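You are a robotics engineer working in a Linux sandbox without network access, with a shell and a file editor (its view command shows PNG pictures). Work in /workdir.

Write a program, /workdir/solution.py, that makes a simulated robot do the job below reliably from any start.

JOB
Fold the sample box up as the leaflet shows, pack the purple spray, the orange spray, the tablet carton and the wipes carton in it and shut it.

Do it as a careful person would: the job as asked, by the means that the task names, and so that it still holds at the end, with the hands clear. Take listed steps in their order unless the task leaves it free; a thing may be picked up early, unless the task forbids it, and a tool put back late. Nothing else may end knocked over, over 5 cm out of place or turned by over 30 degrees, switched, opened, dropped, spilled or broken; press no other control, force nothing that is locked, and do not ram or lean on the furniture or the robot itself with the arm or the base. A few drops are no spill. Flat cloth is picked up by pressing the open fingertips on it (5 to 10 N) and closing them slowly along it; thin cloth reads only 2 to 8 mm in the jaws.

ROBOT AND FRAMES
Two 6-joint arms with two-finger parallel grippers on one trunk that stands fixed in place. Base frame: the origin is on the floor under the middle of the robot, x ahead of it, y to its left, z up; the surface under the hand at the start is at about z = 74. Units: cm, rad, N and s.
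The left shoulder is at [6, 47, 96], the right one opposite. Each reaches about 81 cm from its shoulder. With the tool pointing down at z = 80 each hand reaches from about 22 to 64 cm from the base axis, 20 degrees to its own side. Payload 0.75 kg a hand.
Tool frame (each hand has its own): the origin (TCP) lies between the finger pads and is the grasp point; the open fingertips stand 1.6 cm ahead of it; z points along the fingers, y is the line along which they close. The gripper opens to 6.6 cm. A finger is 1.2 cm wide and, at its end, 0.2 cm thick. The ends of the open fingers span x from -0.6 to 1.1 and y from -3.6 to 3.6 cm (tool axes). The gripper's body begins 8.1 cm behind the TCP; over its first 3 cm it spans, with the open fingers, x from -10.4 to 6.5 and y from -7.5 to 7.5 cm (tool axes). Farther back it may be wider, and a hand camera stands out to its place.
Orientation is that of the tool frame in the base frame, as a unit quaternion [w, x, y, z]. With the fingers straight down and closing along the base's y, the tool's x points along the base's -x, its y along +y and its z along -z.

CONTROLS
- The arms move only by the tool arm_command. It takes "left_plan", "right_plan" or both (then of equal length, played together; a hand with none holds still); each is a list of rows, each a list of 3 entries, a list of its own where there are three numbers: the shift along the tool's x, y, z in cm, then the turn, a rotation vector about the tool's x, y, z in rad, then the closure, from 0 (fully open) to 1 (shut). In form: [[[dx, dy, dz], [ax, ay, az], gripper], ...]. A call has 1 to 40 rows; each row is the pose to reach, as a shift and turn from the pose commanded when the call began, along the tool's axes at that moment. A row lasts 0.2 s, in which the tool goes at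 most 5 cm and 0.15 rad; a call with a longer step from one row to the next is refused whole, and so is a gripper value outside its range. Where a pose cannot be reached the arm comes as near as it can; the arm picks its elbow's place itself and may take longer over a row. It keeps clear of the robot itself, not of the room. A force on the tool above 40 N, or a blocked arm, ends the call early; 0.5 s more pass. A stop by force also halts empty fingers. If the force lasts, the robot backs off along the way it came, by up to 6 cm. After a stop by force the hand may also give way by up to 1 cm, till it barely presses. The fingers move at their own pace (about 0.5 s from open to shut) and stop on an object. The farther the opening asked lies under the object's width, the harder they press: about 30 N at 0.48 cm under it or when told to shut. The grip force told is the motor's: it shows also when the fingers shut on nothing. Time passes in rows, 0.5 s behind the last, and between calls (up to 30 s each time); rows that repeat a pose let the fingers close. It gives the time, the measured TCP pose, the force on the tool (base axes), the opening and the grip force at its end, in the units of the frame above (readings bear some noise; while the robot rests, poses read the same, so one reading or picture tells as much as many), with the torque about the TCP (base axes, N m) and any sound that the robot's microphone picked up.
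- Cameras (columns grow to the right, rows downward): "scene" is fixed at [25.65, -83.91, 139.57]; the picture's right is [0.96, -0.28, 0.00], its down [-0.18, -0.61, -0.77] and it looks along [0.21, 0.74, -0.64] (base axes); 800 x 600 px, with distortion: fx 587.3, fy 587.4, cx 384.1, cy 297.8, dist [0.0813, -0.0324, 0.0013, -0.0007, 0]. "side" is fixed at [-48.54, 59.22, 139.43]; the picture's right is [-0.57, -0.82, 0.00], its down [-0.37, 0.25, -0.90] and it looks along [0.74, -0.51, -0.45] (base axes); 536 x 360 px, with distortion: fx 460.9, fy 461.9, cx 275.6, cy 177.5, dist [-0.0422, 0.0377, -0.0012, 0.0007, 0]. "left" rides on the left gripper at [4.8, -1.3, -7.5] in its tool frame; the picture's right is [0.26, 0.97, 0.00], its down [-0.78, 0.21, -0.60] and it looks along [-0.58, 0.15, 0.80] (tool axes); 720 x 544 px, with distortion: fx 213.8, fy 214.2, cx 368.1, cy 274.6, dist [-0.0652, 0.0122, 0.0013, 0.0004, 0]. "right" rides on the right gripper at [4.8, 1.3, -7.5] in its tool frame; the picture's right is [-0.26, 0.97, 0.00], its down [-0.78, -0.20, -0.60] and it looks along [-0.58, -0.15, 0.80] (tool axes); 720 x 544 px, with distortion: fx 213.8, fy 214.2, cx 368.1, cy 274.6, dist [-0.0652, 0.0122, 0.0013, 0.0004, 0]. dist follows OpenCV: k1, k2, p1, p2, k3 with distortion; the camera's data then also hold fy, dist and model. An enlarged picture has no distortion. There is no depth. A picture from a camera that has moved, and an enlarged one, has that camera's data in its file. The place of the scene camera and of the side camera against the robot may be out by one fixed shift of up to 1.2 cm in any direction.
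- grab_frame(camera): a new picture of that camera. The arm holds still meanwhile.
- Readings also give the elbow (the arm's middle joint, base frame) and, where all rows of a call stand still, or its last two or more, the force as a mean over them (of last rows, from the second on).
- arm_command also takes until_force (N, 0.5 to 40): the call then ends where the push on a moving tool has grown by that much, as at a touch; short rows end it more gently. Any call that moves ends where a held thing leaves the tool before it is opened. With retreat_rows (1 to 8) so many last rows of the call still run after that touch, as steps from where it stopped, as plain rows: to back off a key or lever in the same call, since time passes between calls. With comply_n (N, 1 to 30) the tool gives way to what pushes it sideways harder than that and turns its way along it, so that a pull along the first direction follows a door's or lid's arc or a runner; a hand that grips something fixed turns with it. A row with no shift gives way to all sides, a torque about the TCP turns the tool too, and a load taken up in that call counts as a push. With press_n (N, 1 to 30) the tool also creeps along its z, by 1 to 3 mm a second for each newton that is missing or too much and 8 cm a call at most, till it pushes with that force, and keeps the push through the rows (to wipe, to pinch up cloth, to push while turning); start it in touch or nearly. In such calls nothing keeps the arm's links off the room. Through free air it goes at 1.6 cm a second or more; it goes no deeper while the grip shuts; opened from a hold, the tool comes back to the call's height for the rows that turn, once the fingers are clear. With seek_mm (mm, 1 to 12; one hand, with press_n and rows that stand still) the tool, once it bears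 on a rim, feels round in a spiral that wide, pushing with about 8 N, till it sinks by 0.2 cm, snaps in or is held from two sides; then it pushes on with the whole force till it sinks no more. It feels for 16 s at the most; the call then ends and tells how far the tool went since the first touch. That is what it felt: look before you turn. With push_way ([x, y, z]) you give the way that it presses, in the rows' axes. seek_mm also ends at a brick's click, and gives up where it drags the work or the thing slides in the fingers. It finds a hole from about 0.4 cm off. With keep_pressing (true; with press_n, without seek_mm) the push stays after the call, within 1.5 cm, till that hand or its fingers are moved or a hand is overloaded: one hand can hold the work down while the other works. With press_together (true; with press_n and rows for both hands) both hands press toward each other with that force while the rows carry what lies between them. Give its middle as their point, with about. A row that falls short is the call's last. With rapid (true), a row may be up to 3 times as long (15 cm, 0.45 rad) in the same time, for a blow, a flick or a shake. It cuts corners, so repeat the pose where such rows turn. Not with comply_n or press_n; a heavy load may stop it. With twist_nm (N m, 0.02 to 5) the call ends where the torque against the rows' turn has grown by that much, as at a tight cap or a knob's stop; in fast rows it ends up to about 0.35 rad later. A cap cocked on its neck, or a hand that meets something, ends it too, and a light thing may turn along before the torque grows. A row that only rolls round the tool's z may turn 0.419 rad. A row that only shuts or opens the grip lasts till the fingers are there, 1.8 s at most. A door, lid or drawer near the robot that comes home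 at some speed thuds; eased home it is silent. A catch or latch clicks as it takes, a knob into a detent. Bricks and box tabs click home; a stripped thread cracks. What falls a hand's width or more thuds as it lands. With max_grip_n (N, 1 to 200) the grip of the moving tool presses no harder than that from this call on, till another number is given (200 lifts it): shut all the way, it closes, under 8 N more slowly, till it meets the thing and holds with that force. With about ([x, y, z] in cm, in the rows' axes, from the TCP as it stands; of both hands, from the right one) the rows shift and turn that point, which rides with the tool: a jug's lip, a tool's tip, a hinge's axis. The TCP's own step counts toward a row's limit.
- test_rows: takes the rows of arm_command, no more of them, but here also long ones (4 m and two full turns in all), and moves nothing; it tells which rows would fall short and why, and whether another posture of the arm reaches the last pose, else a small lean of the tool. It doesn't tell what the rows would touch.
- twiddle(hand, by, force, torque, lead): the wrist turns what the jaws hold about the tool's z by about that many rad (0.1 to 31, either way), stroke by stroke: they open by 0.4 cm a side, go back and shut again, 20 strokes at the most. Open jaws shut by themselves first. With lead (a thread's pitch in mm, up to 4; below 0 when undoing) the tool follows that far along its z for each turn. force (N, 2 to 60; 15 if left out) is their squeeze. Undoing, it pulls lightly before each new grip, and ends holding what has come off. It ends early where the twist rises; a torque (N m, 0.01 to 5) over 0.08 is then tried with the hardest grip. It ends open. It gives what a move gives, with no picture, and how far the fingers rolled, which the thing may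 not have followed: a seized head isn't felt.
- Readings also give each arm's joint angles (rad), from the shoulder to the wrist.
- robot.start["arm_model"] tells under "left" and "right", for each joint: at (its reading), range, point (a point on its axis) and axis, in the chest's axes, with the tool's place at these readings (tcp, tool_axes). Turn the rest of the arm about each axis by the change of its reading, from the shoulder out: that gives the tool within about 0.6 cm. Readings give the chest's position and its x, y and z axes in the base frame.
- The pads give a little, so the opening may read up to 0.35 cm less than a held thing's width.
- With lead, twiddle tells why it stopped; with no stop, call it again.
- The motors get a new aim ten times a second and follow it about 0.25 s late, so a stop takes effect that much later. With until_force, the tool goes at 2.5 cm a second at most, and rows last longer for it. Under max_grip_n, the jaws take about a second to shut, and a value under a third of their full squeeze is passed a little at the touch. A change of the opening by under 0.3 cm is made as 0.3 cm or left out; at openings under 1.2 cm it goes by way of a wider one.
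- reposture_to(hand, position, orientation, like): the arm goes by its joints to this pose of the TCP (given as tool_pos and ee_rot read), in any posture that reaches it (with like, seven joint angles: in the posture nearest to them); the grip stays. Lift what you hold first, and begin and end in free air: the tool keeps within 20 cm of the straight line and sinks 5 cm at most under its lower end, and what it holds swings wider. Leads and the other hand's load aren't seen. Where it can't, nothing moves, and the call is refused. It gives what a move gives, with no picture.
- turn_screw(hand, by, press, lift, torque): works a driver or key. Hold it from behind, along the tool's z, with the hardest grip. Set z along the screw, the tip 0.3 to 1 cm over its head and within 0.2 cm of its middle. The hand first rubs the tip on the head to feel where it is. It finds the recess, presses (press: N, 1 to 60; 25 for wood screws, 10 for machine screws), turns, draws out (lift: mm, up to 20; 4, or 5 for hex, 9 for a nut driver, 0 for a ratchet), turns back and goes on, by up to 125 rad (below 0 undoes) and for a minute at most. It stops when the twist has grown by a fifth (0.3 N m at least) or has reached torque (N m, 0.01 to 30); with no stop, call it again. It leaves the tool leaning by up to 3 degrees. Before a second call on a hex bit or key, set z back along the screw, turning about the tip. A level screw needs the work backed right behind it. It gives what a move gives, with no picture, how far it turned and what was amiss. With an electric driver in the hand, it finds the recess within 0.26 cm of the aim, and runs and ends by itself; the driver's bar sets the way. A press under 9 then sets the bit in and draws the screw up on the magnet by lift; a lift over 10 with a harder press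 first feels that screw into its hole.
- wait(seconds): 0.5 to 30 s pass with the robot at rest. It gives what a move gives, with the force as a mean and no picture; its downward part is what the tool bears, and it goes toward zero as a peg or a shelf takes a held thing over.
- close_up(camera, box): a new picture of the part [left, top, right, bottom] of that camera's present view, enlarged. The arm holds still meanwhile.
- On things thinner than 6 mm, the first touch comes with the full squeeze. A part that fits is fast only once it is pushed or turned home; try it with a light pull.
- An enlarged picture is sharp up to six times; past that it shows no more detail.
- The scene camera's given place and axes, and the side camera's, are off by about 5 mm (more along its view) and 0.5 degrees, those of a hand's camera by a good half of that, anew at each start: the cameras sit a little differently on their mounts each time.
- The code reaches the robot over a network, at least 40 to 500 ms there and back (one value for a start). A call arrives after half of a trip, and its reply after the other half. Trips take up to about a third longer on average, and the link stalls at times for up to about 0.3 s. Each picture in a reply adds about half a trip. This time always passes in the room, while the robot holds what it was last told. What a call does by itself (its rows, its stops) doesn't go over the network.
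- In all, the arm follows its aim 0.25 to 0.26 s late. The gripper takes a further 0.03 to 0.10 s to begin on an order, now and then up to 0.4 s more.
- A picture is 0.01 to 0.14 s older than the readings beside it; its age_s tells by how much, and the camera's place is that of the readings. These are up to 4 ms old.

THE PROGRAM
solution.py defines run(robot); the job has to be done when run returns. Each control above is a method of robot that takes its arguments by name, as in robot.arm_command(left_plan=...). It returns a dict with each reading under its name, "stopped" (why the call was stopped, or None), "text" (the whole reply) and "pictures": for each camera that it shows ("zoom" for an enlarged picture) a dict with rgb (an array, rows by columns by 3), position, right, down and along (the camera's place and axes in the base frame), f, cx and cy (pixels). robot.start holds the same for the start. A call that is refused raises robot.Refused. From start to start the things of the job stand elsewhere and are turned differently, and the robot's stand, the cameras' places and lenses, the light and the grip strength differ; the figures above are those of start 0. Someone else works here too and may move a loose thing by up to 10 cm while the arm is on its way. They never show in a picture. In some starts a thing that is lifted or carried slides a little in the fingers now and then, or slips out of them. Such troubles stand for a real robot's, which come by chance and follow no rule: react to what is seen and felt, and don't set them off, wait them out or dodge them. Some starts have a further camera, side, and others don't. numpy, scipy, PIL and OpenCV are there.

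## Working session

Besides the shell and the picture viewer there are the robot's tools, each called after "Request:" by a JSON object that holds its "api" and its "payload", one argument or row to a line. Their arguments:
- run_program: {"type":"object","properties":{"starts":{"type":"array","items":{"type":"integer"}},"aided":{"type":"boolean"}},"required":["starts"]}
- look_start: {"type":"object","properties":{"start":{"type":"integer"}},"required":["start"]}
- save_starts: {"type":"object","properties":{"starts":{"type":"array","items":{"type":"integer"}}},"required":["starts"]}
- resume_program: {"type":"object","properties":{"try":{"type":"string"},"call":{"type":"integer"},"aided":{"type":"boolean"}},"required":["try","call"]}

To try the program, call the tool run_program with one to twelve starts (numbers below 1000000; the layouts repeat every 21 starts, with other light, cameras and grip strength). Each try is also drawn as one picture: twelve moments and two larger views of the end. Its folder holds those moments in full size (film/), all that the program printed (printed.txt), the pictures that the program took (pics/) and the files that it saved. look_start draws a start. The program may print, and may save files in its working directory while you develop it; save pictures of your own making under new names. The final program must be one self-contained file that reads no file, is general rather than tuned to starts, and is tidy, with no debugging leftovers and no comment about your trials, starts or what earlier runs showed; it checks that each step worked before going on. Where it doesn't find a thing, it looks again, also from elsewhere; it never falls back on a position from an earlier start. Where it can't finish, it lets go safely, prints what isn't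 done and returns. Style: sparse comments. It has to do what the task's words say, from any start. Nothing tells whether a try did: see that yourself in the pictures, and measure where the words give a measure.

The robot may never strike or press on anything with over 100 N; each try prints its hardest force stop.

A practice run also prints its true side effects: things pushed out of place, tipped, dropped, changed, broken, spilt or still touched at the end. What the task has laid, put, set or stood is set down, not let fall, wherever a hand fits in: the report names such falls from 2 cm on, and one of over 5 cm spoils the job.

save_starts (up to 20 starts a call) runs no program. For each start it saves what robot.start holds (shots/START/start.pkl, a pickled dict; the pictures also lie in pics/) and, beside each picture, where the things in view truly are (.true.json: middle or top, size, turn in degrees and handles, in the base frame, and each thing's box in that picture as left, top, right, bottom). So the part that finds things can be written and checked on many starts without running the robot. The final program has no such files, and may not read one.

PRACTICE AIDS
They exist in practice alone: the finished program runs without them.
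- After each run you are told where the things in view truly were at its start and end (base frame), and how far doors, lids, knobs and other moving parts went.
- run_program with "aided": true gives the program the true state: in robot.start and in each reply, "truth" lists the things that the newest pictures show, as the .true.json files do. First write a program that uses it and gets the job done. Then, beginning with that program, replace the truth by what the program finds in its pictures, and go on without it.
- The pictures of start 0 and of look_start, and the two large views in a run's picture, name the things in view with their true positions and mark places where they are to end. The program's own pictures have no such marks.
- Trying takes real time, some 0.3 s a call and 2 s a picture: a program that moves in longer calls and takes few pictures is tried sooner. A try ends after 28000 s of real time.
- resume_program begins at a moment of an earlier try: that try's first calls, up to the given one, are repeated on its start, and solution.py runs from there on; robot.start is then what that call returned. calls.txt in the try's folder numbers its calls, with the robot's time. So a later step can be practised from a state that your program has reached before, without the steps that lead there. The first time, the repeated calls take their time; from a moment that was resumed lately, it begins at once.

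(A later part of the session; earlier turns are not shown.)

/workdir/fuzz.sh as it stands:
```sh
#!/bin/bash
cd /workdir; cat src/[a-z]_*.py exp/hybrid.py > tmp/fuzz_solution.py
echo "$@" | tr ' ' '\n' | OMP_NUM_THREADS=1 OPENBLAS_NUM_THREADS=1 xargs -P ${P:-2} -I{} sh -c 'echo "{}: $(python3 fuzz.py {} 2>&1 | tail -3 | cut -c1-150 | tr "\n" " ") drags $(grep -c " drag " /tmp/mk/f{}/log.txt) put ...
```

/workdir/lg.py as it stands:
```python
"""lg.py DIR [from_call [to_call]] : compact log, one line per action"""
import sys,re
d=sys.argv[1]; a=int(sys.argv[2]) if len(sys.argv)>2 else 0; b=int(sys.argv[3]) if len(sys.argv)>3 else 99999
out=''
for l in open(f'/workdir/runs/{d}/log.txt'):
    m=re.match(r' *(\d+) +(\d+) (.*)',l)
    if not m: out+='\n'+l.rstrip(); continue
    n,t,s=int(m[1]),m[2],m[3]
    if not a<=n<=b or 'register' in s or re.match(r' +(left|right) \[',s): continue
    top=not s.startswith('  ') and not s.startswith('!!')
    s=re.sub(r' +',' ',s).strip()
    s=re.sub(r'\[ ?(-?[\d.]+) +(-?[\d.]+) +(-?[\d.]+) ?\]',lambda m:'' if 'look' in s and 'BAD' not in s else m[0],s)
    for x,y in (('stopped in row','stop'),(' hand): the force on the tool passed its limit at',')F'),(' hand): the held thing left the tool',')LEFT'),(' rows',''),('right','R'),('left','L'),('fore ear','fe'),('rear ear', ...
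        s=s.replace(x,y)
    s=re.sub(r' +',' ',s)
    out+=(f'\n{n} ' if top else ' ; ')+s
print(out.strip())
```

```bash
cd /workdir && tail -32 /tmp/mk/f3/log.txt | cut -c1-170 | head -16; (P=1 ./fuzz.sh $(seq 5 120) > tmp/fuzz1.txt 2>&1 &)
```

```text
 940 1387   between True | err 0.0,0.0,0 true 32.7,22.0,76.1,254 tilt 90
 942 1388    miss left 0.00 [0. 0.]
 944 1392   gripped 0.0 0N [0. 0.] | err 0.0,0.0,0 true 32.7,22.0,76.1,254 tilt 90
 954 1404 put [ 1.58 -2.22  0.3 ] -180 cost 8.3 op 0.0 | err 7.4,-21.0,-74 true 32.7,22.0,76.1,254 tilt 90
 960 1409   down 0.00 off [0. 0.] [0. 0.] op 0.0 | err 7.4,-21.0,-74 true 32.7,22.0,76.1,254 tilt 90
 964 1414   check orange spray True [ 1.58 -2.22  0.3 ] -180 | err 7.4,-21.0,-74 true 32.7,22.0,76.1,254 tilt 90
 964 1414   check tablet carton False [20.95 15.06  0.3 ] -10 | err 0.0,0.0,0 true 59.6,18.1,75.1,-10 tilt 0
 969 1420 pick left tablet carton (Grip(spin=0, lean=-24, along=0, width=4.0), 0) | err 0.0,0.0,0 true 59.6,18.1,75.1,-10 tilt 0
 971 1422   between True | err 0.0,0.0,0 true 59.6,18.1,75.1,-10 tilt 0
 973 1424    miss left 0.00 [0. 0.]
 975 1428   gripped 0.0 0N [0. 0.] | err 0.0,0.0,0 true 59.6,18.1,75.1,-10 tilt 0
 985 1441 put [3.76 2.95 0.3 ] -90 cost 0.3 op 0.0 | err -17.3,-12.1,-80 true 59.6,18.1,75.1,-10 tilt 0
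 991 1446   down 0.00 off [0. 0.] [0. 0.] op 0.0 | err -17.3,-12.1,-80 true 59.6,18.1,75.1,-10 tilt 0
 995 1450   check tablet carton True [3.76 2.4  0.3 ] -90 | err -17.3,-12.6,-80 true 59.6,18.1,75.1,-10 tilt 0
 995 1450   check wipes carton False [17.31 -2.13  0.3 ] 75 | err 0.0,0.0,0 true 55.8,0.9,75.0,75 tilt 0
1003 1464 pick right wipes carton (Grip(spin=0, lean=-46, along=0, width=4.5), 0) | err 0.0,0.0,0 true 55.8,0.9,75.0,75 tilt 0
```

Request:
{"api": "run_program", "payload": {
  "starts": [42,43,44,45,46,47,48,49],
  "aided": true
}}

```text
start 42: the program ran to its end; ended at 1628 s after 1467 calls; force stops 0; side effects: none; picture: runs/102_start42/film.png
truly, at the start (base frame, cm): sample box middle [43.4, -14.4, 74.1], turned 165.0 degrees; purple spray middle [31.5, 19.7, 76.1], turned -25.0 degrees; sample box inside top [43.3, -14.6, 74.3], turned 165.0 degrees; orange spray middle [37.3, 17.0, 76.1], turned -25.0 degrees; tablet carton middle [66.2, 16.3, 75.1], turned 138.0 degrees; wipes carton middle [54.1, 18.5, 75.0], turned 91.0 degrees; bottle rest middle [34.3, 18.3, 74.6], turned -25.0 degrees; sample box right side middle [31.7, -11.3, 74.1], turned to 0.0 degrees (shut 90.0, open 0.0); sample box right back ear middle [29.0, -21.4, 74.1], turned to 0.0 degrees (shut 90.0, open 0.0); sample box right front ear middle [34.6, -0.9, 74.1], turned to -0.0 degrees (shut 90.0, open 0.0); sample box inner wall middle [47.6, 1.0, 74.1], turned to 0.0 degrees (shut 90.0, open 0.0); sample box wall top middle [46.9, -1.6, 74.1], turned to -0.0 degrees (shut 90.0, open 0.0); sample box back wall middle [40.6, -24.6, 74.1], turned to -0.0 degrees (shut 90.0, open 0.0); sample box front wall middle [46.2, -4.2, 74.1],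 turned to -0.0 degrees (shut 90.0, open 0.0); sample box right lid wing middle [27.2, -31.7, 74.1], turned to 0.0 degrees (shut 90.0, open 0.0); sample box lid middle [38.0, -34.3, 74.1], turned to 0.0 degrees (shut 90.0, open 0.0)
truly, at the end (base frame, cm): sample box middle [42.5, 1.6, 74.1], turned -170.0 degrees; purple spray middle [43.6, -4.2, 75.9], turned 101.0 degrees; sample box inside top [42.5, 1.4, 74.3], turned -170.0 degrees; orange spray middle [42.9, -0.9, 75.9], turned -83.0 degrees; tablet carton middle [46.0, 5.0, 75.4], turned -168.0 degrees; wipes carton middle [38.4, 3.4, 75.3], turned 101.0 degrees; bottle rest middle [33.5, 19.0, 74.6], turned -24.0 degrees; sample box wall top middle [41.1, 9.3, 79.0], turned to 83.1 degrees (shut 90.0, open 0.0); sample box right front ear middle [34.4, 8.1, 76.6], turned to 89.6 degrees (shut 90.0, open 0.0); sample box front wall middle [41.0, 9.7, 76.6], turned to 89.4 degrees (shut 90.0, open 0.0); sample box inner wall middle [41.1, 9.0, 76.7], turned to 96.0 degrees (shut 90.0, open 0.0); sample box right back ear middle [37.0, -7.4, 76.6], turned to 89.5 degrees (shut 90.0, open 0.0); sample box lid flap middle [41.2, 8.6, 76.7], turned to 88.4 degrees (shut 90.0, open 0.0); sample box back wall middle [44.0, -6.4, 76.6], turned to 89.5 degrees (shut 90.0, open 0.0); sample box right lid wing middle [33.4, -0.3, 76.9], turned to 87.7 degrees (shut 90.0, open 0.0); sample box right side middle [33.0, -0.1, 76.6], turned to 89.3 degrees (shut 90.0, open 0.0)
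truly, parts that move: sample box right side turns from 90 (shut) to 0 (open) degrees: 0 at the start, 0 to 160.3 on the way, 89.3 at the end; sample box right back ear turns from 90 (shut) to 0 (open) degrees: 0 at the start, -76.1 to 172 on the way, 89.5 at the end; sample box right front ear turns from 90 (shut) to 0 (open) degrees: -0 at the start, -76.2 to 167 on the way, 89.6 at the end; sample box inner wall turns from 90 (shut) to 0 (open) degrees: 0 at the start, 0 to 109.1 on the way, 96 at the end; sample box wall top turns from 90 (shut) to 0 (open) degrees: -0 at the start, -0 to 97.8 on the way, 83.1 at the end; sample box back wall turns from 90 (shut) to 0 (open) degrees: -0 at the start, -0.5 to 90.5 on the way, 89.5 at the end; sample box front wall turns from 90 (shut) to 0 (open) degrees: -0 at the start, -2.8 to 90.6 on the way, 89.4 at the end; sample box right lid wing turns from 90 (shut) to 0 (open) degrees: 0 at the start, 0 to 165.5 on the way, 87.7 at the end
the box is folded, packed and shut

start 43: the program ran to its end; ended at 1686 s after 1605 calls; force stops 4, the hardest at 40 N; side effects: none; picture: runs/102_start43/film.png
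truly, at the start (base frame, cm): sample box middle [42.3, -7.9, 74.1], turned 175.0 degrees; purple spray middle [39.8, 23.9, 76.1], turned -171.0 degrees; sample box inside top [42.2, -8.1, 74.3], turned 175.0 degrees; orange spray middle [33.5, 22.9, 76.1], turned -171.0 degrees; tablet carton middle [49.4, 17.6, 75.1], turned -111.0 degrees; wipes carton middle [59.1, 27.5, 75.0], turned -99.0 degrees; bottle rest middle [36.6, 23.5, 74.6], turned -171.0 degrees; sample box right side middle [30.2, -6.8, 74.1], turned to 0.0 degrees (shut 90.0, open 0.0); sample box right front ear middle [31.2, 3.9, 74.1], turned to -0.0 degrees (shut 90.0, open 0.0); sample box right back ear middle [29.3, -17.3, 74.1], turned to 0.0 degrees (shut 90.0, open 0.0); sample box front wall middle [43.2, 2.6, 74.1], turned to -0.0 degrees (shut 90.0, open 0.0); sample box back wall middle [41.3, -18.4, 74.1], turned to -0.0 degrees (shut 90.0, open 0.0); sample box wall top middle [43.5, 5.3, 74.1], turned to -0.0 degrees (shut 90.0, open 0.0); sample box inner wall middle [43.7, 8.0, 74.1], turned to 0.0 degrees (shut 90.0, open 0.0); sample box left side middle [54.3, -9.0, 74.1], turned to 0.0 degrees (shut 90.0, open 0.0); sample box right lid wing middle [29.4, -27.8, 74.1], turned to 0.0 degrees (shut 90.0, open 0.0)
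truly, at the end (base frame, cm): sample box middle [33.3, 2.1, 74.1], turned -178.0 degrees; purple spray middle [35.2, -3.9, 75.9], turned -89.0 degrees; orange spray middle [35.2, -0.6, 75.8], turned 92.0 degrees; wipes carton middle [29.5, 4.7, 75.3], turned -89.0 degrees; bottle rest middle [36.5, 23.2, 74.6], turned -170.0 degrees; sample box wall top middle [33.1, 10.0, 78.9], turned to 91.3 degrees (shut 90.0, open 0.0); sample box right front ear middle [26.4, 9.8, 76.6], turned to 89.6 degrees (shut 90.0, open 0.0); sample box front wall middle [33.1, 10.3, 76.6], turned to 89.4 degrees (shut 90.0, open 0.0); sample box inner wall middle [33.1, 9.6, 76.6], turned to 87.9 degrees (shut 90.0, open 0.0); sample box lid flap middle [33.2, 9.1, 76.6], turned to 85.8 degrees (shut 90.0, open 0.0); sample box right back ear middle [26.6, -5.9, 76.5], turned to 89.4 degrees (shut 90.0, open 0.0); sample box back wall middle [33.6, -6.2, 76.6], turned to 87.4 degrees (shut 90.0, open 0.0); folded teal t-shirt middle [47.7, -62.0, 76.9], turned -89.0 degrees; folded teal t-shirt middle [47.2, -61.8, 74.9], turned -91.0 degrees; sample box right side middle [23.7, 1.8, 76.6], turned to 90.0 degrees (shut 90.0, open 0.0); sample box lid middle [33.4, 1.4, 78.8], turned to 93.9 degrees (shut 90.0, open 0.0)
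truly, parts that move: sample box right side turns from 90 (shut) to 0 (open) degrees: 0 at the start, -0.1 to 161.5 on the way, 90 at the end; sample box right front ear turns from 90 (shut) to 0 (open) degrees: -0 at the start, -78.9 to 165.5 on the way, 89.6 at the end; sample box right back ear turns from 90 (shut) to 0 (open) degrees: 0 at the start, -78.9 to 172 on the way, 89.4 at the end; sample box front wall turns from 90 (shut) to 0 (open) degrees: -0 at the start, -2.6 to 90.6 on the way, 89.4 at the end; sample box back wall turns from 90 (shut) to 0 (open) degrees: -0 at the start, -0.4 to 90.5 on the way, 87.4 at the end; sample box wall top turns from 90 (shut) to 0 (open) degrees: -0 at the start, -0.1 to 97.3 on the way, 91.3 at the end; sample box inner wall turns from 90 (shut) to 0 (open) degrees: 0 at the start, 0 to 110.5 on the way, 87.9 at the end; sample box left side turns from 90 (shut) to 0 (open) degrees: 0 at the start, 0 to 161.2 on the way, 91 at the end
the box is folded, packed and shut

start 44: the program ran to its end; ended at 1537 s after 1220 calls; force stops 0; side effects: sample purple on the floor; sample purple was dropped, not set down; picture: runs/102_start44/film.png
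truly, at the start (base frame, cm): sample box middle [44.7, -5.1, 74.1], turned -178.0 degrees; purple spray middle [37.3, 22.3, 76.1], turned -3.0 degrees; sample box inside top [44.7, -5.3, 74.3], turned -178.0 degrees; orange spray middle [43.7, 22.0, 76.1], turned -3.0 degrees; tablet carton middle [63.2, 12.3, 75.1], turned 94.0 degrees; wipes carton middle [63.0, 21.2, 75.0], turned 13.0 degrees; bottle rest middle [40.4, 22.1, 74.6], turned -3.0 degrees; sample box right side middle [32.7, -5.5, 74.1], turned to 0.0 degrees (shut 90.0, open 0.0); sample box right back ear middle [33.0, -16.0, 74.1], turned to 0.0 degrees (shut 90.0, open 0.0); sample box inner wall middle [44.3, 10.9, 74.1], turned to 0.0 degrees (shut 90.0, open 0.0); sample box right front ear middle [32.4, 5.3, 74.1], turned to -0.0 degrees (shut 90.0, open 0.0); sample box back wall middle [45.0, -15.7, 74.1], turned to -0.0 degrees (shut 90.0, open 0.0); sample box wall top middle [44.4, 8.2, 74.1], turned to -0.0 degrees (shut 90.0, open 0.0); sample box front wall middle [44.5, 5.4, 74.1], turned to -0.0 degrees (shut 90.0, open 0.0); sample box right lid wing middle [34.3, -26.4, 74.1], turned to 0.0 degrees (shut 90.0, open 0.0); sample box lid middle [45.3, -25.7, 74.1], turned to 0.0 degrees (shut 90.0, open 0.0)
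truly, at the end (base frame, cm): sample box middle [39.7, 4.9, 74.1], turned -178.0 degrees; purple spray middle [27.2, 35.1, 1.6], turned 0.0 degrees; sample box inside top [39.7, 4.8, 74.3], turned -178.0 degrees; orange spray middle [43.5, 22.0, 76.1], turned -3.0 degrees; tablet carton middle [63.2, 12.3, 75.1], turned 94.0 degrees; wipes carton middle [63.0, 21.2, 75.0], turned 13.0 degrees; sample box lid flap middle [40.5, -21.5, 84.8], turned to 60.4 degrees (shut 90.0, open 0.0); sample box right lid wing middle [30.9, -14.2, 81.4], turned to 86.9 degrees (shut 90.0, open 0.0); bottle rest middle [40.3, 22.2, 74.6], turned -3.0 degrees; sample box lid middle [40.3, -14.4, 79.6], turned to -1.0 degrees (shut 90.0, open 0.0); sample box wall top middle [39.4, 12.8, 79.0], turned to 79.8 degrees (shut 90.0, open 0.0); sample box front wall middle [39.4, 13.1, 76.6], turned to 89.5 degrees (shut 90.0, open 0.0); sample box inner wall middle [39.4, 12.4, 76.7], turned to 99.2 degrees (shut 90.0, open 0.0); sample box left lid wing middle [49.5, -13.6, 81.4], turned to 87.4 degrees (shut 90.0, open 0.0); sample box left front ear middle [46.1, 13.0, 76.5], turned to 89.6 degrees (shut 90.0, open 0.0); sample box right side middle [30.0, 4.6, 76.6], turned to 90.5 degrees (shut 90.0, open 0.0)
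truly, parts that move: sample box right side turns from 90 (shut) to 0 (open) degrees: 0 at the start, 0 to 161.6 on the way, 90.5 at the end; sample box right back ear turns from 90 (shut) to 0 (open) degrees: 0 at the start, -78.9 to 172 on the way, 91.2 at the end; sample box inner wall turns from 90 (shut) to 0 (open) degrees: 0 at the start, 0 to 108.3 on the way, 99.2 at the end; sample box right front ear turns from 90 (shut) to 0 (open) degrees: -0 at the start, -78.9 to 165.9 on the way, 89.6 at the end; sample box back wall turns from 90 (shut) to 0 (open) degrees: -0 at the start, -0.3 to 26.6 on the way, 26.4 at the end; sample box wall top turns from 90 (shut) to 0 (open) degrees: -0 at the start, -0 to 97.2 on the way, 79.8 at the end; sample box front wall turns from 90 (shut) to 0 (open) degrees: -0 at the start, -1.7 to 90.6 on the way, 89.5 at the end; sample box right lid wing turns from 90 (shut) to 0 (open) degrees: 0 at the start, 0 to 159.2 on the way, 86.9 at the end
the purple spray is not to be seen; not done: packing it, shutting it

start 45: the program ran to its end; ended at 1713 s after 1602 calls; force stops 3, the hardest at 40 N; side effects: none; picture: runs/102_start45/film.png
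truly, at the start (base frame, cm): sample box middle [44.8, -18.3, 74.1], turned -178.0 degrees; purple spray middle [40.4, 10.6, 76.1], turned 85.0 degrees; sample box inside top [44.8, -18.4, 74.3], turned -178.0 degrees; orange spray middle [41.0, 17.0, 76.1], turned 85.0 degrees; tablet carton middle [56.7, 2.7, 75.1], turned 110.0 degrees; wipes carton middle [61.8, 14.6, 75.0], turned -139.0 degrees; sample box right side middle [32.7, -18.6, 74.1], turned to 0.0 degrees (shut 90.0, open 0.0); sample box right front ear middle [32.4, -7.9, 74.1], turned to -0.0 degrees (shut 90.0, open 0.0); sample box front wall middle [44.5, -7.7, 74.1], turned to -0.0 degrees (shut 90.0, open 0.0); sample box right back ear middle [33.0, -29.1, 74.1], turned to 0.0 degrees (shut 90.0, open 0.0); sample box wall top middle [44.4, -5.0, 74.1], turned to -0.0 degrees (shut 90.0, open 0.0); bottle rest middle [40.8, 13.8, 74.6], turned 85.0 degrees; sample box inner wall middle [44.3, -2.3, 74.1], turned to 0.0 degrees (shut 90.0, open 0.0); sample box back wall middle [45.1, -28.8, 74.1], turned to -0.0 degrees (shut 90.0, open 0.0); sample box left side middle [56.8, -17.9, 74.1], turned to 0.0 degrees (shut 90.0, open 0.0); sample box left front ear middle [56.5, -7.2, 74.1], turned to -0.0 degrees (shut 90.0, open 0.0)
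truly, at the end (base frame, cm): sample box middle [34.0, -1.6, 74.1], turned 169.0 degrees; sample box back wall middle [32.4, -9.7, 76.6], turned to 87.5 degrees (shut 90.0, open 0.0); bottle rest middle [40.8, 14.4, 74.6], turned 85.0 degrees; sample box wall top middle [35.5, 6.1, 79.0], turned to 79.5 degrees (shut 90.0, open 0.0); sample box front wall middle [35.6, 6.5, 76.6], turned to 89.5 degrees (shut 90.0, open 0.0); sample box inner wall middle [35.4, 5.8, 76.7], turned to 99.5 degrees (shut 90.0, open 0.0); sample box lid middle [33.8, -2.3, 78.6], turned to 94.9 degrees (shut 90.0, open 0.0); sample box right lid wing middle [24.9, -0.3, 76.8], turned to 90.4 degrees (shut 90.0, open 0.0); sample box right side middle [24.5, 0.3, 76.6], turned to 90.0 degrees (shut 90.0, open 0.0); sample box left lid wing middle [43.0, -3.8, 76.8], turned to 87.8 degrees (shut 90.0, open 0.0); sample box left side middle [43.5, -3.4, 76.6], turned to 89.9 degrees (shut 90.0, open 0.0)
truly, parts that move: sample box right side turns from 90 (shut) to 0 (open) degrees: 0 at the start, 0 to 161.5 on the way, 90 at the end; sample box right front ear turns from 90 (shut) to 0 (open) degrees: -0 at the start, -78.9 to 165 on the way, 89.6 at the end; sample box front wall turns from 90 (shut) to 0 (open) degrees: -0 at the start, -0.1 to 90.6 on the way, 89.5 at the end; sample box right back ear turns from 90 (shut) to 0 (open) degrees: 0 at the start, -78.9 to 172 on the way, 89.4 at the end; sample box wall top turns from 90 (shut) to 0 (open) degrees: -0 at the start, -0 to 97.5 on the way, 79.5 at the end; sample box inner wall turns from 90 (shut) to 0 (open) degrees: 0 at the start, 0 to 112.6 on the way, 99.5 at the end; sample box back wall turns from 90 (shut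) to 0 (open) degrees: -0 at the start, -0.3 to 90.5 on the way, 87.5 at the end; sample box left side turns from 90 (shut) to 0 (open) degrees: 0 at the start, 0 to 161.1 on the way, 89.9 at the end
the box is folded, packed and shut

start 46: the program ran to its end; ended at 1524 s after 1506 calls; force stops 2, the hardest at 40 N; side effects: none; picture: runs/102_start46/film.png
truly, at the start (base frame, cm): sample box middle [45.1, -3.2, 74.1], turned 171.0 degrees; purple spray middle [39.0, 26.3, 76.1], turned -76.0 degrees; sample box inside top [45.0, -3.4, 74.3], turned 171.0 degrees; orange spray middle [40.5, 20.1, 76.1], turned -76.0 degrees; tablet carton middle [53.6, 25.3, 75.1], turned 130.0 degrees; wipes carton middle [66.6, 21.7, 75.0], turned -146.0 degrees; sample box right side middle [33.1, -1.4, 74.1], turned to 0.0 degrees (shut 90.0, open 0.0); sample box right back ear middle [31.6, -11.8, 74.1], turned to 0.0 degrees (shut 90.0, open 0.0); sample box back wall middle [43.5, -13.6, 74.1], turned to -0.0 degrees (shut 90.0, open 0.0); bottle rest middle [39.7, 23.2, 74.6], turned -76.0 degrees; sample box right front ear middle [34.7, 9.2, 74.1], turned to -0.0 degrees (shut 90.0, open 0.0); sample box right lid wing middle [31.0, -22.2, 74.1], turned to 0.0 degrees (shut 90.0, open 0.0); sample box front wall middle [46.6, 7.3, 74.1], turned to -0.0 degrees (shut 90.0, open 0.0); sample box lid middle [42.0, -23.6, 74.1], turned to 0.0 degrees (shut 90.0, open 0.0); sample box wall top middle [47.0, 10.0, 74.1], turned to -0.0 degrees (shut 90.0, open 0.0); sample box left side middle [57.0, -5.0, 74.1], turned to 0.0 degrees (shut 90.0, open 0.0)
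truly, at the end (base frame, cm): bottle rest middle [39.5, 23.9, 74.6], turned -78.0 degrees; sample box wall top middle [33.7, 11.7, 79.0], turned to 87.8 degrees (shut 90.0, open 0.0); sample box front wall middle [33.6, 12.1, 76.6], turned to 89.4 degrees (shut 90.0, open 0.0); sample box inner wall middle [33.8, 11.4, 76.6], turned to 91.4 degrees (shut 90.0, open 0.0); sample box lid middle [35.5, 3.4, 78.7], turned to 94.1 degrees (shut 90.0, open 0.0); sample box back wall middle [37.1, -4.0, 76.6], turned to 87.5 degrees (shut 90.0, open 0.0); sample box right side middle [26.0, 2.0, 76.6], turned to 90.4 degrees (shut 90.0, open 0.0); sample box right lid wing middle [26.5, 1.7, 76.9], turned to 89.5 degrees (shut 90.0, open 0.0); sample box left side middle [44.8, 6.1, 76.6], turned to 89.5 degrees (shut 90.0, open 0.0); sample box left lid wing middle [44.5, 5.6, 76.9], turned to 87.8 degrees (shut 90.0, open 0.0); folded teal t-shirt middle [52.6, -62.0, 76.9], turned -89.0 degrees; folded teal t-shirt middle [52.2, -61.8, 74.9], turned -91.0 degrees
truly, parts that move: sample box right side turns from 90 (shut) to 0 (open) degrees: 0 at the start, 0 to 161.4 on the way, 90.4 at the end; sample box right back ear turns from 90 (shut) to 0 (open) degrees: 0 at the start, -78.9 to 172 on the way, 89.4 at the end; sample box back wall turns from 90 (shut) to 0 (open) degrees: -0 at the start, -0.4 to 90.5 on the way, 87.5 at the end; sample box right front ear turns from 90 (shut) to 0 (open) degrees: -0 at the start, -78.9 to 171.9 on the way, 89.6 at the end; sample box right lid wing turns from 90 (shut) to 0 (open) degrees: 0 at the start, 0 to 164.5 on the way, 89.5 at the end; sample box front wall turns from 90 (shut) to 0 (open) degrees: -0 at the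 start, -2.7 to 90.6 on the way, 89.4 at the end; sample box lid turns from 90 (shut) to 0 (open) degrees: 0 at the start, -0.9 to 94.1 on the way, 94.1 at the end; sample box wall top turns from 90 (shut) to 0 (open) degrees: -0 at the start, -0 to 97.8 on the way, 87.8 at the end
the box is folded, packed and shut

start 47: the program ran to its end; ended at 2107 s after 1831 calls; force stops 7, the hardest at 40 N; side effects: none; picture: runs/102_start47/film.png
truly, at the start (base frame, cm): sample box middle [46.2, -2.8, 74.1], turned -158.0 degrees; purple spray middle [41.0, 25.5, 76.1], turned -8.0 degrees; sample box inside top [46.3, -3.0, 74.3], turned -158.0 degrees; orange spray middle [47.3, 24.6, 76.1], turned -8.0 degrees; tablet carton middle [70.6, 25.1, 75.1], turned -24.0 degrees; wipes carton middle [60.8, 16.8, 75.0], turned -103.0 degrees; bottle rest middle [44.1, 25.0, 74.6], turned -8.0 degrees; sample box right side middle [35.0, -7.4, 74.1], turned to 0.0 degrees (shut 90.0, open 0.0); sample box right front ear middle [31.0, 2.5, 74.1], turned to -0.0 degrees (shut 90.0, open 0.0); sample box right back ear middle [39.1, -17.1, 74.1], turned to 0.0 degrees (shut 90.0, open 0.0); sample box inner wall middle [40.1, 12.0, 74.1], turned to 0.0 degrees (shut 90.0, open 0.0); sample box front wall middle [42.2, 6.9, 74.1], turned to -0.0 degrees (shut 90.0, open 0.0); sample box back wall middle [50.2, -12.6, 74.1], turned to -0.0 degrees (shut 90.0, open 0.0); sample box wall top middle [41.2, 9.5, 74.1], turned to -0.0 degrees (shut 90.0, open 0.0); sample box right lid wing middle [43.9, -26.4, 74.1], turned to 0.0 degrees (shut 90.0, open 0.0); sample box left front ear middle [53.3, 11.7, 74.1], turned to -0.0 degrees (shut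 90.0, open 0.0)
truly, at the end (base frame, cm): sample box middle [39.9, 7.3, 74.1], turned -163.0 degrees; purple spray middle [42.7, 1.9, 75.8], turned 111.0 degrees; sample box inside top [40.0, 7.2, 74.3], turned -163.0 degrees; orange spray middle [40.2, 3.8, 75.8], turned -68.0 degrees; tablet carton middle [35.6, 6.7, 75.4], turned 112.0 degrees; wipes carton middle [43.0, 8.5, 75.3], turned -160.0 degrees; sample box wall top middle [37.6, 14.8, 79.0], turned to 82.7 degrees (shut 90.0, open 0.0); bottle rest middle [43.7, 25.0, 74.6], turned -9.0 degrees; sample box front wall middle [37.6, 15.2, 76.6], turned to 89.4 degrees (shut 90.0, open 0.0); sample box right lid wing middle [34.9, -7.7, 85.7], turned to 89.2 degrees (shut 90.0, open 0.0); sample box inner wall middle [37.8, 14.5, 76.7], turned to 96.4 degrees (shut 90.0, open 0.0); sample box lid flap middle [44.6, -8.2, 93.1], turned to 64.9 degrees (shut 90.0, open 0.0); sample box lid middle [44.1, -6.5, 84.7], turned to 20.9 degrees (shut 90.0, open 0.0); sample box right side middle [30.7, 4.5, 76.6], turned to 89.1 degrees (shut 90.0, open 0.0); sample box right back ear middle [35.5, -2.3, 76.6], turned to 87.3 degrees (shut 90.0, open 0.0); sample box left side middle [49.2, 10.1, 76.6], turned to 88.9 degrees (shut 90.0, open 0.0)
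truly, parts that move: sample box right side turns from 90 (shut) to 0 (open) degrees: 0 at the start, 0 to 160.4 on the way, 89.1 at the end; sample box right front ear turns from 90 (shut) to 0 (open) degrees: -0 at the start, -76.4 to 164.6 on the way, 89.6 at the end; sample box right back ear turns from 90 (shut) to 0 (open) degrees: 0 at the start, -76.3 to 166.4 on the way, 87.3 at the end; sample box inner wall turns from 90 (shut) to 0 (open) degrees: 0 at the start, 0 to 110.5 on the way, 96.4 at the end; sample box front wall turns from 90 (shut) to 0 (open) degrees: -0 at the start, -0.1 to 90.6 on the way, 89.4 at the end; sample box back wall turns from 90 (shut) to 0 (open) degrees: -0 at the start, -0.3 to 91 on the way, 46 at the end; sample box wall top turns from 90 (shut) to 0 (open) degrees: -0 at the start, -0 to 97.4 on the way, 82.7 at the end; sample box right lid wing turns from 90 (shut) to 0 (open) degrees: 0 at the start, 0 to 161.7 on the way, 89.2 at the end
the lid does not stay shut; not done: shutting it

start 48: the program ran to its end; ended at 1716 s after 1641 calls; force stops 0; side effects: none; picture: runs/102_start48/film.png
truly, at the start (base frame, cm): sample box middle [47.9, -7.4, 74.1], turned -165.0 degrees; purple spray middle [39.1, 17.7, 76.1], turned 92.0 degrees; sample box inside top [47.9, -7.5, 74.3], turned -165.0 degrees; orange spray middle [38.9, 24.1, 76.1], turned 92.0 degrees; tablet carton middle [71.8, 23.4, 75.1], turned 26.0 degrees; wipes carton middle [59.1, 24.7, 75.0], turned 72.0 degrees; bottle rest middle [39.1, 20.9, 74.6], turned 92.0 degrees; sample box right front ear middle [33.4, -0.2, 74.1], turned to -0.0 degrees (shut 90.0, open 0.0); sample box right side middle [36.3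, -10.6, 74.1], turned to 0.0 degrees (shut 90.0, open 0.0); sample box front wall middle [45.1, 2.8, 74.1], turned to -0.0 degrees (shut 90.0, open 0.0); sample box inner wall middle [43.7, 8.1, 74.1], turned to 0.0 degrees (shut 90.0, open 0.0); sample box wall top middle [44.4, 5.5, 74.1], turned to -0.0 degrees (shut 90.0, open 0.0); sample box right back ear middle [39.1, -20.7, 74.1], turned to 0.0 degrees (shut 90.0, open 0.0); sample box left front ear middle [56.7, 6.2, 74.1], turned to -0.0 degrees (shut 90.0, open 0.0); sample box back wall middle [50.7, -17.6, 74.1], turned to -0.0 degrees (shut 90.0, open 0.0); sample box left side middle [59.5, -4.2, 74.1], turned to 0.0 degrees (shut 90.0, open 0.0)
truly, at the end (base frame, cm): sample box middle [35.4, 2.0, 74.1], turned 178.0 degrees; sample box inside top [35.4, 1.8, 74.3], turned 178.0 degrees; orange spray middle [33.3, -0.3, 75.8], turned -92.0 degrees; tablet carton middle [39.5, 4.2, 75.4], turned 1.0 degrees; wipes carton middle [31.7, 4.3, 75.3], turned 88.0 degrees; bottle rest middle [39.3, 20.7, 74.6], turned 91.0 degrees; sample box right front ear middle [29.0, 10.0, 76.5], turned to 89.6 degrees (shut 90.0, open 0.0); sample box wall top middle [35.7, 9.8, 79.0], turned to 85.6 degrees (shut 90.0, open 0.0); sample box front wall middle [35.8, 10.1, 76.6], turned to 89.4 degrees (shut 90.0, open 0.0); sample box inner wall middle [35.7, 9.4, 76.6], turned to 93.7 degrees (shut 90.0, open 0.0); sample box lid flap middle [35.7, 9.0, 76.7], turned to 86.9 degrees (shut 90.0, open 0.0); sample box back wall middle [35.1, -6.3, 76.6], turned to 88.4 degrees (shut 90.0, open 0.0); sample box right side middle [25.8, 2.3, 76.6], turned to 90.1 degrees (shut 90.0, open 0.0); sample box right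 lid wing middle [26.2, 1.9, 76.9], turned to 89.8 degrees (shut 90.0, open 0.0); sample box lid middle [35.4, 1.3, 78.8], turned to 92.7 degrees (shut 90.0, open 0.0); folded teal t-shirt middle [52.6, -62.0, 76.9], turned -89.0 degrees
truly, parts that move: sample box right front ear turns from 90 (shut) to 0 (open) degrees: -0 at the start, -78.7 to 166 on the way, 89.6 at the end; sample box right side turns from 90 (shut) to 0 (open) degrees: 0 at the start, 0 to 161.1 on the way, 90.1 at the end; sample box front wall turns from 90 (shut) to 0 (open) degrees: -0 at the start, -0 to 90.6 on the way, 89.4 at the end; sample box inner wall turns from 90 (shut) to 0 (open) degrees: 0 at the start, 0 to 110 on the way, 93.7 at the end; sample box wall top turns from 90 (shut) to 0 (open) degrees: -0 at the start, -0 to 97.6 on the way, 85.6 at the end; sample box right back ear turns from 90 (shut) to 0 (open) degrees: 0 at the start, -78.6 to 169.7 on the way, 89.5 at the end; sample box left front ear turns from 90 (shut) to 0 (open) degrees: -0 at the start, -78.9 to 172 on the way, 89.6 at the end; sample box back wall turns from 90 (shut) to 0 (open) degrees: -0 at the start, -0.4 to 90.5 on the way, 88.4 at the end
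the box is folded, packed and shut

start 49: the program ran to its end; ended at 1733 s after 1599 calls; force stops 0; side effects: none; picture: runs/102_start49/film.png
truly, at the start (base frame, cm): sample box middle [42.3, -9.8, 74.1], turned -173.0 degrees; purple spray middle [33.7, 25.0, 76.1], turned -65.0 degrees; sample box inside top [42.3, -10.0, 74.3], turned -173.0 degrees; orange spray middle [36.3, 19.2, 76.1], turned -65.0 degrees; tablet carton middle [48.7, 27.0, 75.1], turned -71.0 degrees; wipes carton middle [53.9, 17.4, 75.0], turned -116.0 degrees; sample box right front ear middle [29.1, -0.5, 74.1], turned to -0.0 degrees (shut 90.0, open 0.0); sample box right side middle [30.3, -11.2, 74.1], turned to 0.0 degrees (shut 90.0, open 0.0); sample box front wall middle [41.1, 0.7, 74.1], turned to -0.0 degrees (shut 90.0, open 0.0); sample box wall top middle [40.8, 3.4, 74.1], turned to -0.0 degrees (shut 90.0, open 0.0); sample box inner wall middle [40.5, 6.1, 74.1], turned to 0.0 degrees (shut 90.0, open 0.0); sample box right back ear middle [31.6, -21.6, 74.1], turned to 0.0 degrees (shut 90.0, open 0.0); sample box back wall middle [43.5, -20.3, 74.1], turned to -0.0 degrees (shut 90.0, open 0.0); sample box left front ear middle [53.0, 2.3, 74.1], turned to -0.0 degrees (shut 90.0, open 0.0); sample box left side middle [54.3, -8.4, 74.1], turned to 0.0 degrees (shut 90.0, open 0.0); bottle rest middle [34.9, 22.1, 74.6], turned -65.0 degrees
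truly, at the end (base frame, cm): sample box middle [37.8, 2.0, 74.1], turned 178.0 degrees; purple spray middle [38.2, -4.4, 75.8], turned 92.0 degrees; orange spray middle [37.8, -1.4, 75.8], turned -86.0 degrees; tablet carton middle [34.4, 3.0, 75.4], turned -90.0 degrees; bottle rest middle [34.9, 22.7, 74.6], turned -66.0 degrees; sample box wall top middle [38.1, 9.8, 79.0], turned to 80.4 degrees (shut 90.0, open 0.0); sample box front wall middle [38.1, 10.2, 76.6], turned to 89.5 degrees (shut 90.0, open 0.0); sample box inner wall middle [38.1, 9.5, 76.7], turned to 98.7 degrees (shut 90.0, open 0.0); sample box lid flap middle [38.1, 9.1, 76.6], turned to 88.3 degrees (shut 90.0, open 0.0); sample box right back ear middle [30.6, -5.6, 76.6], turned to 89.5 degrees (shut 90.0, open 0.0); sample box back wall middle [37.6, -6.2, 76.6], turned to 89.6 degrees (shut 90.0, open 0.0); folded teal t-shirt middle [47.6, -62.0, 76.9], turned -89.0 degrees; sample box right side middle [28.2, 2.3, 76.6], turned to 89.3 degrees (shut 90.0, open 0.0); sample box right lid wing middle [28.6, 2.0, 76.9], turned to 89.1 degrees (shut 90.0, open 0.0); folded teal t-shirt middle [47.2, -61.8, 74.9], turned -91.0 degrees; sample box lid middle [37.8, 1.5, 78.8], turned to 91.8 degrees (shut 90.0, open 0.0)
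truly, parts that move: sample box right front ear turns from 90 (shut) to 0 (open) degrees: -0 at the start, -78.9 to 166.4 on the way, 89.6 at the end; sample box right side turns from 90 (shut) to 0 (open) degrees: 0 at the start, 0 to 161.2 on the way, 89.3 at the end; sample box front wall turns from 90 (shut) to 0 (open) degrees: -0 at the start, -1.8 to 90.6 on the way, 89.5 at the end; sample box wall top turns from 90 (shut) to 0 (open) degrees: -0 at the start, -0 to 97.3 on the way, 80.4 at the end; sample box inner wall turns from 90 (shut) to 0 (open) degrees: 0 at the start, 0 to 110.3 on the way, 98.7 at the end; sample box right back ear turns from 90 (shut) to 0 (open) degrees: 0 at the start, -78.9 to 168.4 on the way, 89.5 at the end; sample box back wall turns from 90 (shut) to 0 (open) degrees: -0 at the start, -0.3 to 90.5 on the way, 89.6 at the end; sample box left front ear turns from 90 (shut) to 0 (open) degrees: -0 at the start, -78.9 to 172 on the way, 89.6 at the end
the box is folded, packed and shut
```

```bash
cd /workdir; python3 lg.py 102_start44 | tail -3 | cut -c1-1500; echo; python3 lg.py 102_start47 | tail -19 | cut -c1-800
```

```text
1140 drag L to (39.0,4.9,2) (39.8,4.6,1) s+90 s-90
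1154 pick L purple spray (Grip(spin0,lean-12,along0,width3.1),0) err -0.9,0.5,2 true 37.3,22.3,76.1,87 tilt 90 ; between True err -1.0,0.7,3 true 37.3,22.3,76.1,87 tilt 90 ; mL0.29 [-0.01 0.17] ; gripped 2.93 16.1N [-0.24 0.28] err -0.6,0.5,2 true 37.0,22.3,76.2,87 tilt 90
1173 put [ 1.62 -5.65 0.3 ] -0 cost 0.4 op 0.0 err 13.6,-36.1,-88 true 27.2,35.1,1.6,90 tilt 90 ; down -0.91 off [-0.08 0.19] [-0.18 0.36] op 0.0 err 13.6,-36.1,-88 true 27.2,35.1,1.6,90 tilt 90 ; !! the purple spray is not to be seen; not done: packing it,shutting it

1281 drag L to (39.6,6.0,0) (39.8,6.1,0) s+91 s-90
1289 pick L purple spray (Grip(spin0,lean12,along0,width3.1),0) err -0.1,-0.1,0 true 41.0,25.5,76.1,82 tilt 90 ; between True err -0.1,-0.0,-0 true 41.0,25.5,76.1,82 tilt 90 ; mL0.27 [ 0.3 -0.23] ; gripped 2.92 17.8N [ 0.15 -0.32] err -0.2,0.2,0 true 41.1,25.2,76.2,82 tilt 90 ; lk2 {'rim': -6,'i': 4} (39.8,6.1,0)
1310 put [-0.21 -5.71 0.3 ] 180 cost 0.2 op 2.92 err -0.9,-0.2,-0 true 40.4,0.3,83.1,180 tilt 91 ; down -0.12 off [0.15 0.14] [0.15 0.12] op 2.92 err -0.9,-0.4,-0 true 40.4,0.5,75.8,180 tilt 90 ; check purple spray True [ 0.34 -5.56 0.3 ] 179 err -0.3,-0.3,-1 true 40.4,0.6,75.8,180 tilt 90 ; check orange spray False [ 7.95 18.46 0.3 ] 83 err 0.2,-0.1,0 true 47.5,24.4,76.1,82 tilt 90
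1337 pick L orange spray (Grip(spin0,lean0,along0,width3.1),0) err -0.1,-0.0,-0 true 47.5,24.4,76.1,82 tilt 90 ; between True err -0.3,0.2,2 true 47.5,24.4,76.1,82 tilt 90 ; mL0.27 [-0.3 -0.18] ; gripped 2.92 17.4N [-0.57 -0.24] err 0.6,-0.1,1 true 46.8,24.5,76.2,81 tilt 90 ; lk2 {'rim': -6,'i': 5} (39.8,6.1,0)
1356 put [ 0.07 -1.64 0.3 ] -0 cost 8.2 op 2.92 err 0.3,-0.3,-0 true 39.4,4.4,82.7,0 tilt 90 ; down -0.02 off [-0.17 0.15] [-0.11 0.1 ] op 2.92 err 0.4,-0.3,-0 true 39.3,4.4,75.8,0 tilt 90 ; check orange spray True [-0.18 -1.28 0.3 ] 1 err 0.1,-0.1,1 true 39.4,4.6,75.8,0 tilt 90 ; check tablet carton False [30.75 18.46 0.3 ] -21 err -0.2,-0.8,3 true 70.6,25.1,75.1,-24 tilt 0
1377 pick L tablet carton (Grip(spin0,lean-34,along-1.2,width4.0),0) err -0.2,-0.4,1 true 70.6,25.1,75.1,-24 tilt 0 ; between True err -0.2,-0.3,1 true 70.6,25.1,75.1,-24 tilt 0 ; mL-0.25 [0.05 0.04] ; gripped 3.92 6.9N [-0.41 0.01] err -0.1,-0.3,-0 true 70.5,25.0,75.2,-23 tilt 0 ; lk3 {'rim': -4,'i': 4} (39.8,6.0,0)
1397 put [16.22 0.18 0.3 ] -0 cost 23.2 op 3.92 err -0.4,-0.4,-1 true 56.4,6.4,81.9,1 tilt 1 ; down -0.25 off [ 0.26 -0.04] [ 0.24 -0.03] op 3.92 err -0.6,-0.3,-1 true 56.6,6.3,75.3,1 tilt 1 ; check tablet carton False [16.71 0.13 0.3 ] 1 err -0.2,-0.4,0 true 56.7,6.4,75.1,1 tilt 0
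1417 pick L tablet carton (Grip(spin0,lean-24,along-1.2,width4.0),-10) err -0.3,-0.4,-2 true 56.7,6.4,75.1,1 tilt 0 ; between True err -0.3,-0.5,1 true 56.7,6.4,75.1,1 tilt 0 ; mL-0.25 [0.26 0.14] ; gripped 4.16 6.5N [0.32 0. ] err -0.3,-0.5,-1 true 56.7,6.5,75.1,0 tilt 0 ; lk2 {'rim': -4,'i': 5} (39.7,6.1,1)
1436 put [-3.47 3.93 0.3 ] 90 cost 0.3 op 4.16 err 0.3,-0.2,-1 true 35.8,9.9,82.3,91 tilt 10 ; down -0.50 off [-0.18 -0.01] [-0.17 -0.27] op 3.94 err 0.4,1.5,-2 true 35.7,8.2,75.5,92 tilt 2 ; check tablet carton True [-3.91 2.98 0.3 ] 91 err -0.1,0.5,-0 true 35.7,8.2,75.4,92 tilt 0 ; check wipes carton False [20.6 10.36 0.3 ] 73 err -0.7,-0.6,-4 true 60.8,16.8,75.0,-103 tilt 0
1457 pick L wipes carton (Grip(spin270,lean-24,along0,width6.0),0) err -0.1,-0.4,-0 true 60.8,16.8,75.0,-103 tilt 0 ; between True err -0.2,-0.4,-0 true 60.8,16.8,75.0,-103 tilt 0 ; mL-0.33 [ 0.08 -0. ] ; gripped 5.86 7.7N [ 0.32 -0.09] err -0.2,-0.4,-0 true 60.9,16.8,75.2,-103 tilt 0 ; lk2 {'rim': -5,'i': 4} (39.7,6.1,1)
1476 put [3.52 3.4 0.3 ] 0 cost 0.8 op 5.86 err -0.3,-0.1,-1 true 43.5,9.3,81.5,-179 tilt 0 ; down 0.29 off [ 0.06 -0.17] [ 0.27 -0.39] op 5.86 err -0.5,0.5,-1 true 43.7,8.7,75.3,-179 tilt 0 ; check wipes carton True [3.93 2.38 0.3 ] 1 err -0.0,-0.5,1 true 43.7,8.7,75.3,-180 tilt 0 ; check purple spray True [ 0.45 -5.86 0.3 ] -176 err -0.2,-0.6,4 true 40.4,0.5,75.9,180 tilt 90 ; check orange spray True [-0.23 -2.38 0.3 ] 3 err 0.1,-0.4,1 true 39.4,3.8,75.9,2 tilt 90 ; check tablet carton True [-3.83 2.13 0.3 ] 94 err -0.0,-0.3,4 true 35.9,8.2,75.4,91 tilt 0 ; check wipes carton True [3.89 2.38 0.3 ] 1 err -0.1,-0.5,1 true 43.7,8.7,75.3,-180 tilt 0 ; lk3 {'rim': -5,'fe+': -4} (39.8,6.1,0) back25 lid-1 flap59 ; lk1 {'rim': -6,'fe+': -4} (39.8,6.1,0)
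1509 push 0 -45 0 -46 (39.8,6.1,0) back25 lid-1 flap59 re+86 re-87 w+87 w-89 ; mL0.01 [-0. -0.36] ; ajar 108453 (40.9,7.5,4) back91 lid41 flap59 w+82 w-89 ; caught (40.8,7.4,3) back68 lid29 flap128 ; tuck [ 0. 0. -0.02] (40.7,7.6,2) back71 lid28 flap128 ; tuck [ 0. 0. -0.14] (40.7,7.7,2) back71 lid28 flap128 ; rolled (40.7,7.7,2) back69 lid27 flap128 ; pressed -1.38 (40.7,7.7,2) back69 lid27 flap128 w+80 w-89 ; lk10 {'f': 5,'rim': -21,'i': 16} (40.7,7.7,2) lid21 ; lk2 {'f': 6,'rim': -20,'i': 15,'fe-': -6,'w-': -11} (40.7,7.7,2) back46 lid21 flap66 ; lk3 {'f': 8,'rim': -20,'i': 15,'fe-': -6} (40.7,7.7,2)
1590 push 0 -55 0 -46 (40.7,7.7,2) back46 lid21 flap66 re+87 re-87 w+80 w-89 ; mL-0.14 [0.18 0.12] ; !! stop 26 (R)F 40 N,of 27 ; lk3 BAD [ 0.38 0.93 -0.21] {'f': -9,'i': -5,'back': -71,'lid': 15,'fe-': -8} (39.6,18.6,-2) back91 lid18 flap65 ; lk4 {'f': -19,'back': -66,'lid': 10,'fe+': -7,'fe-': -10,'re+': -4} (39.6,18.6,-2) back91 lid18 flap65 ; lk1 {'f': -10,'rim': 5,'i': 4,'back': -64,'lid': 9,'flap': -5,'s+': -6,'fe+': -8,'fe-': -8,'re+': -5,'re-': 5,'w-': -4} (39.6,18.6,-2) ; lk2 {'f': -4,'i': 4,'back': -8,'lid': 11,'flap': -6,'fe+': -6,'fe-': -6,'re-': 4,'w+': -5} (35.9,6.9,-1) s-89
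1633 drag L to (35.7,6.7,-2) (35.9,6.9,-1) s+90 s-89 ; lk3 {'rim': 5,'i': 8,'lid': 6,'fe+': -8,'fe-': -6} (35.9,6.9,-1)
1648 push -12 -55 0 -46 (35.9,6.9,-1) back40 lid18 flap65 re+86 re-85 w+79 w-89 ; mL-0.07 [0.14 0.08] ; !! stop 28 (R)F 40 N,of 28 ; lk4 {'rim': -5,'i': 16,'back': -45,'fe+': -7,'fe-': -6} (37.0,7.3,2) back91 lid21 flap65 ; lk2 {'rim': -5,'i': 16,'back': -50,'lid': 8,'fe+': -7,'fe-': -7} (37.0,7.3,2) back91 lid21 flap65 ; lk3 {'rim': -4,'i': 16,'back': -46,'fe+': -8,'fe-': -6} (37.0,7.3,2)
1687 push -12 -45 0 -46 (37.0,7.3,2) back91 lid21 flap65 re+87 re-85 w+77 w-89 ; mL-0.10 [0.3 0.02] ; !! stop 25 (R)F 40 N,of 26 ; lk3 {'rim': -4,'i': 17,'back': -46,'fe+': -8,'fe-': -5} (37.5,7.1,4) back91 lid21 flap65 ; lk2 {'rim': -6,'i': 16,'back': -49,'lid': 4,'fe+': -7,'fe-': -6,'w+': -5} (37.5,7.1,4) back91 lid21 flap65 ; lk3 {'f': 6,'i': 17,'fe+': -8,'fe-': -5,'w+': -4} (37.5,7.1,4)
1725 push 0 -55 0 -46 (37.5,7.1,4) back46 lid21 flap65 re+87 re-85 w+76 w-89 ; mL-0.15 [0.17 0.06] ; !! stop 26 (R)F 40 N,of 27 ; lk3 {'f': 9,'i': 17,'fe+': -7,'fe-': -5} (38.2,7.1,7) back46 lid21 flap65 ; lk2 {'f': 9,'rim': -4,'i': 16,'back': -6,'lid': 8,'fe+': -7,'fe-': -6} (38.2,7.1,7) back46 lid21 flap65 ; lk3 {'f': 10,'i': 16,'fe+': -6,'fe-': -5} (38.2,7.1,7)
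1763 push 12 -55 0 -46 (38.2,7.1,7) back46 lid21 flap65 re+87 re-85 w+76 w-89 ; mL-0.34 [0.05 0.2 ] ; !! stop 26 (R)F 40 N,of 26 ; lk3 {'f': 7,'rim': -4,'i': 17,'back': -47,'fe+': -5,'fe-': -6} (39.1,7.0,12) back91 lid21 flap65 ; lk2 {'rim': -6,'i': 16,'back': -50,'lid': 6,'fe+': -6,'fe-': -5,'w+': -4} (39.1,7.0,12) back91 lid21 flap65 ; lk2 {'f': 5,'rim': -6,'i': 16,'fe+': -6,'fe-': -5,'w+': -4} (39.1,7.0,12)
1800 push 12 -55 0 -46 (39.1,7.0,12) back46 lid21 flap65 re+87 re-85 w+75 w-89 ; mL-0.14 [ 0.12 -0.06] ; !! stop 26 (R)F 40 N,of 26 ; lk3 {'rim': -5,'i': 17,'back': -45,'fe+': -6,'fe-': -5} (39.9,7.3,17) back91 lid21 flap65 ; !! the lid does not stay shut; not done: shutting it
```

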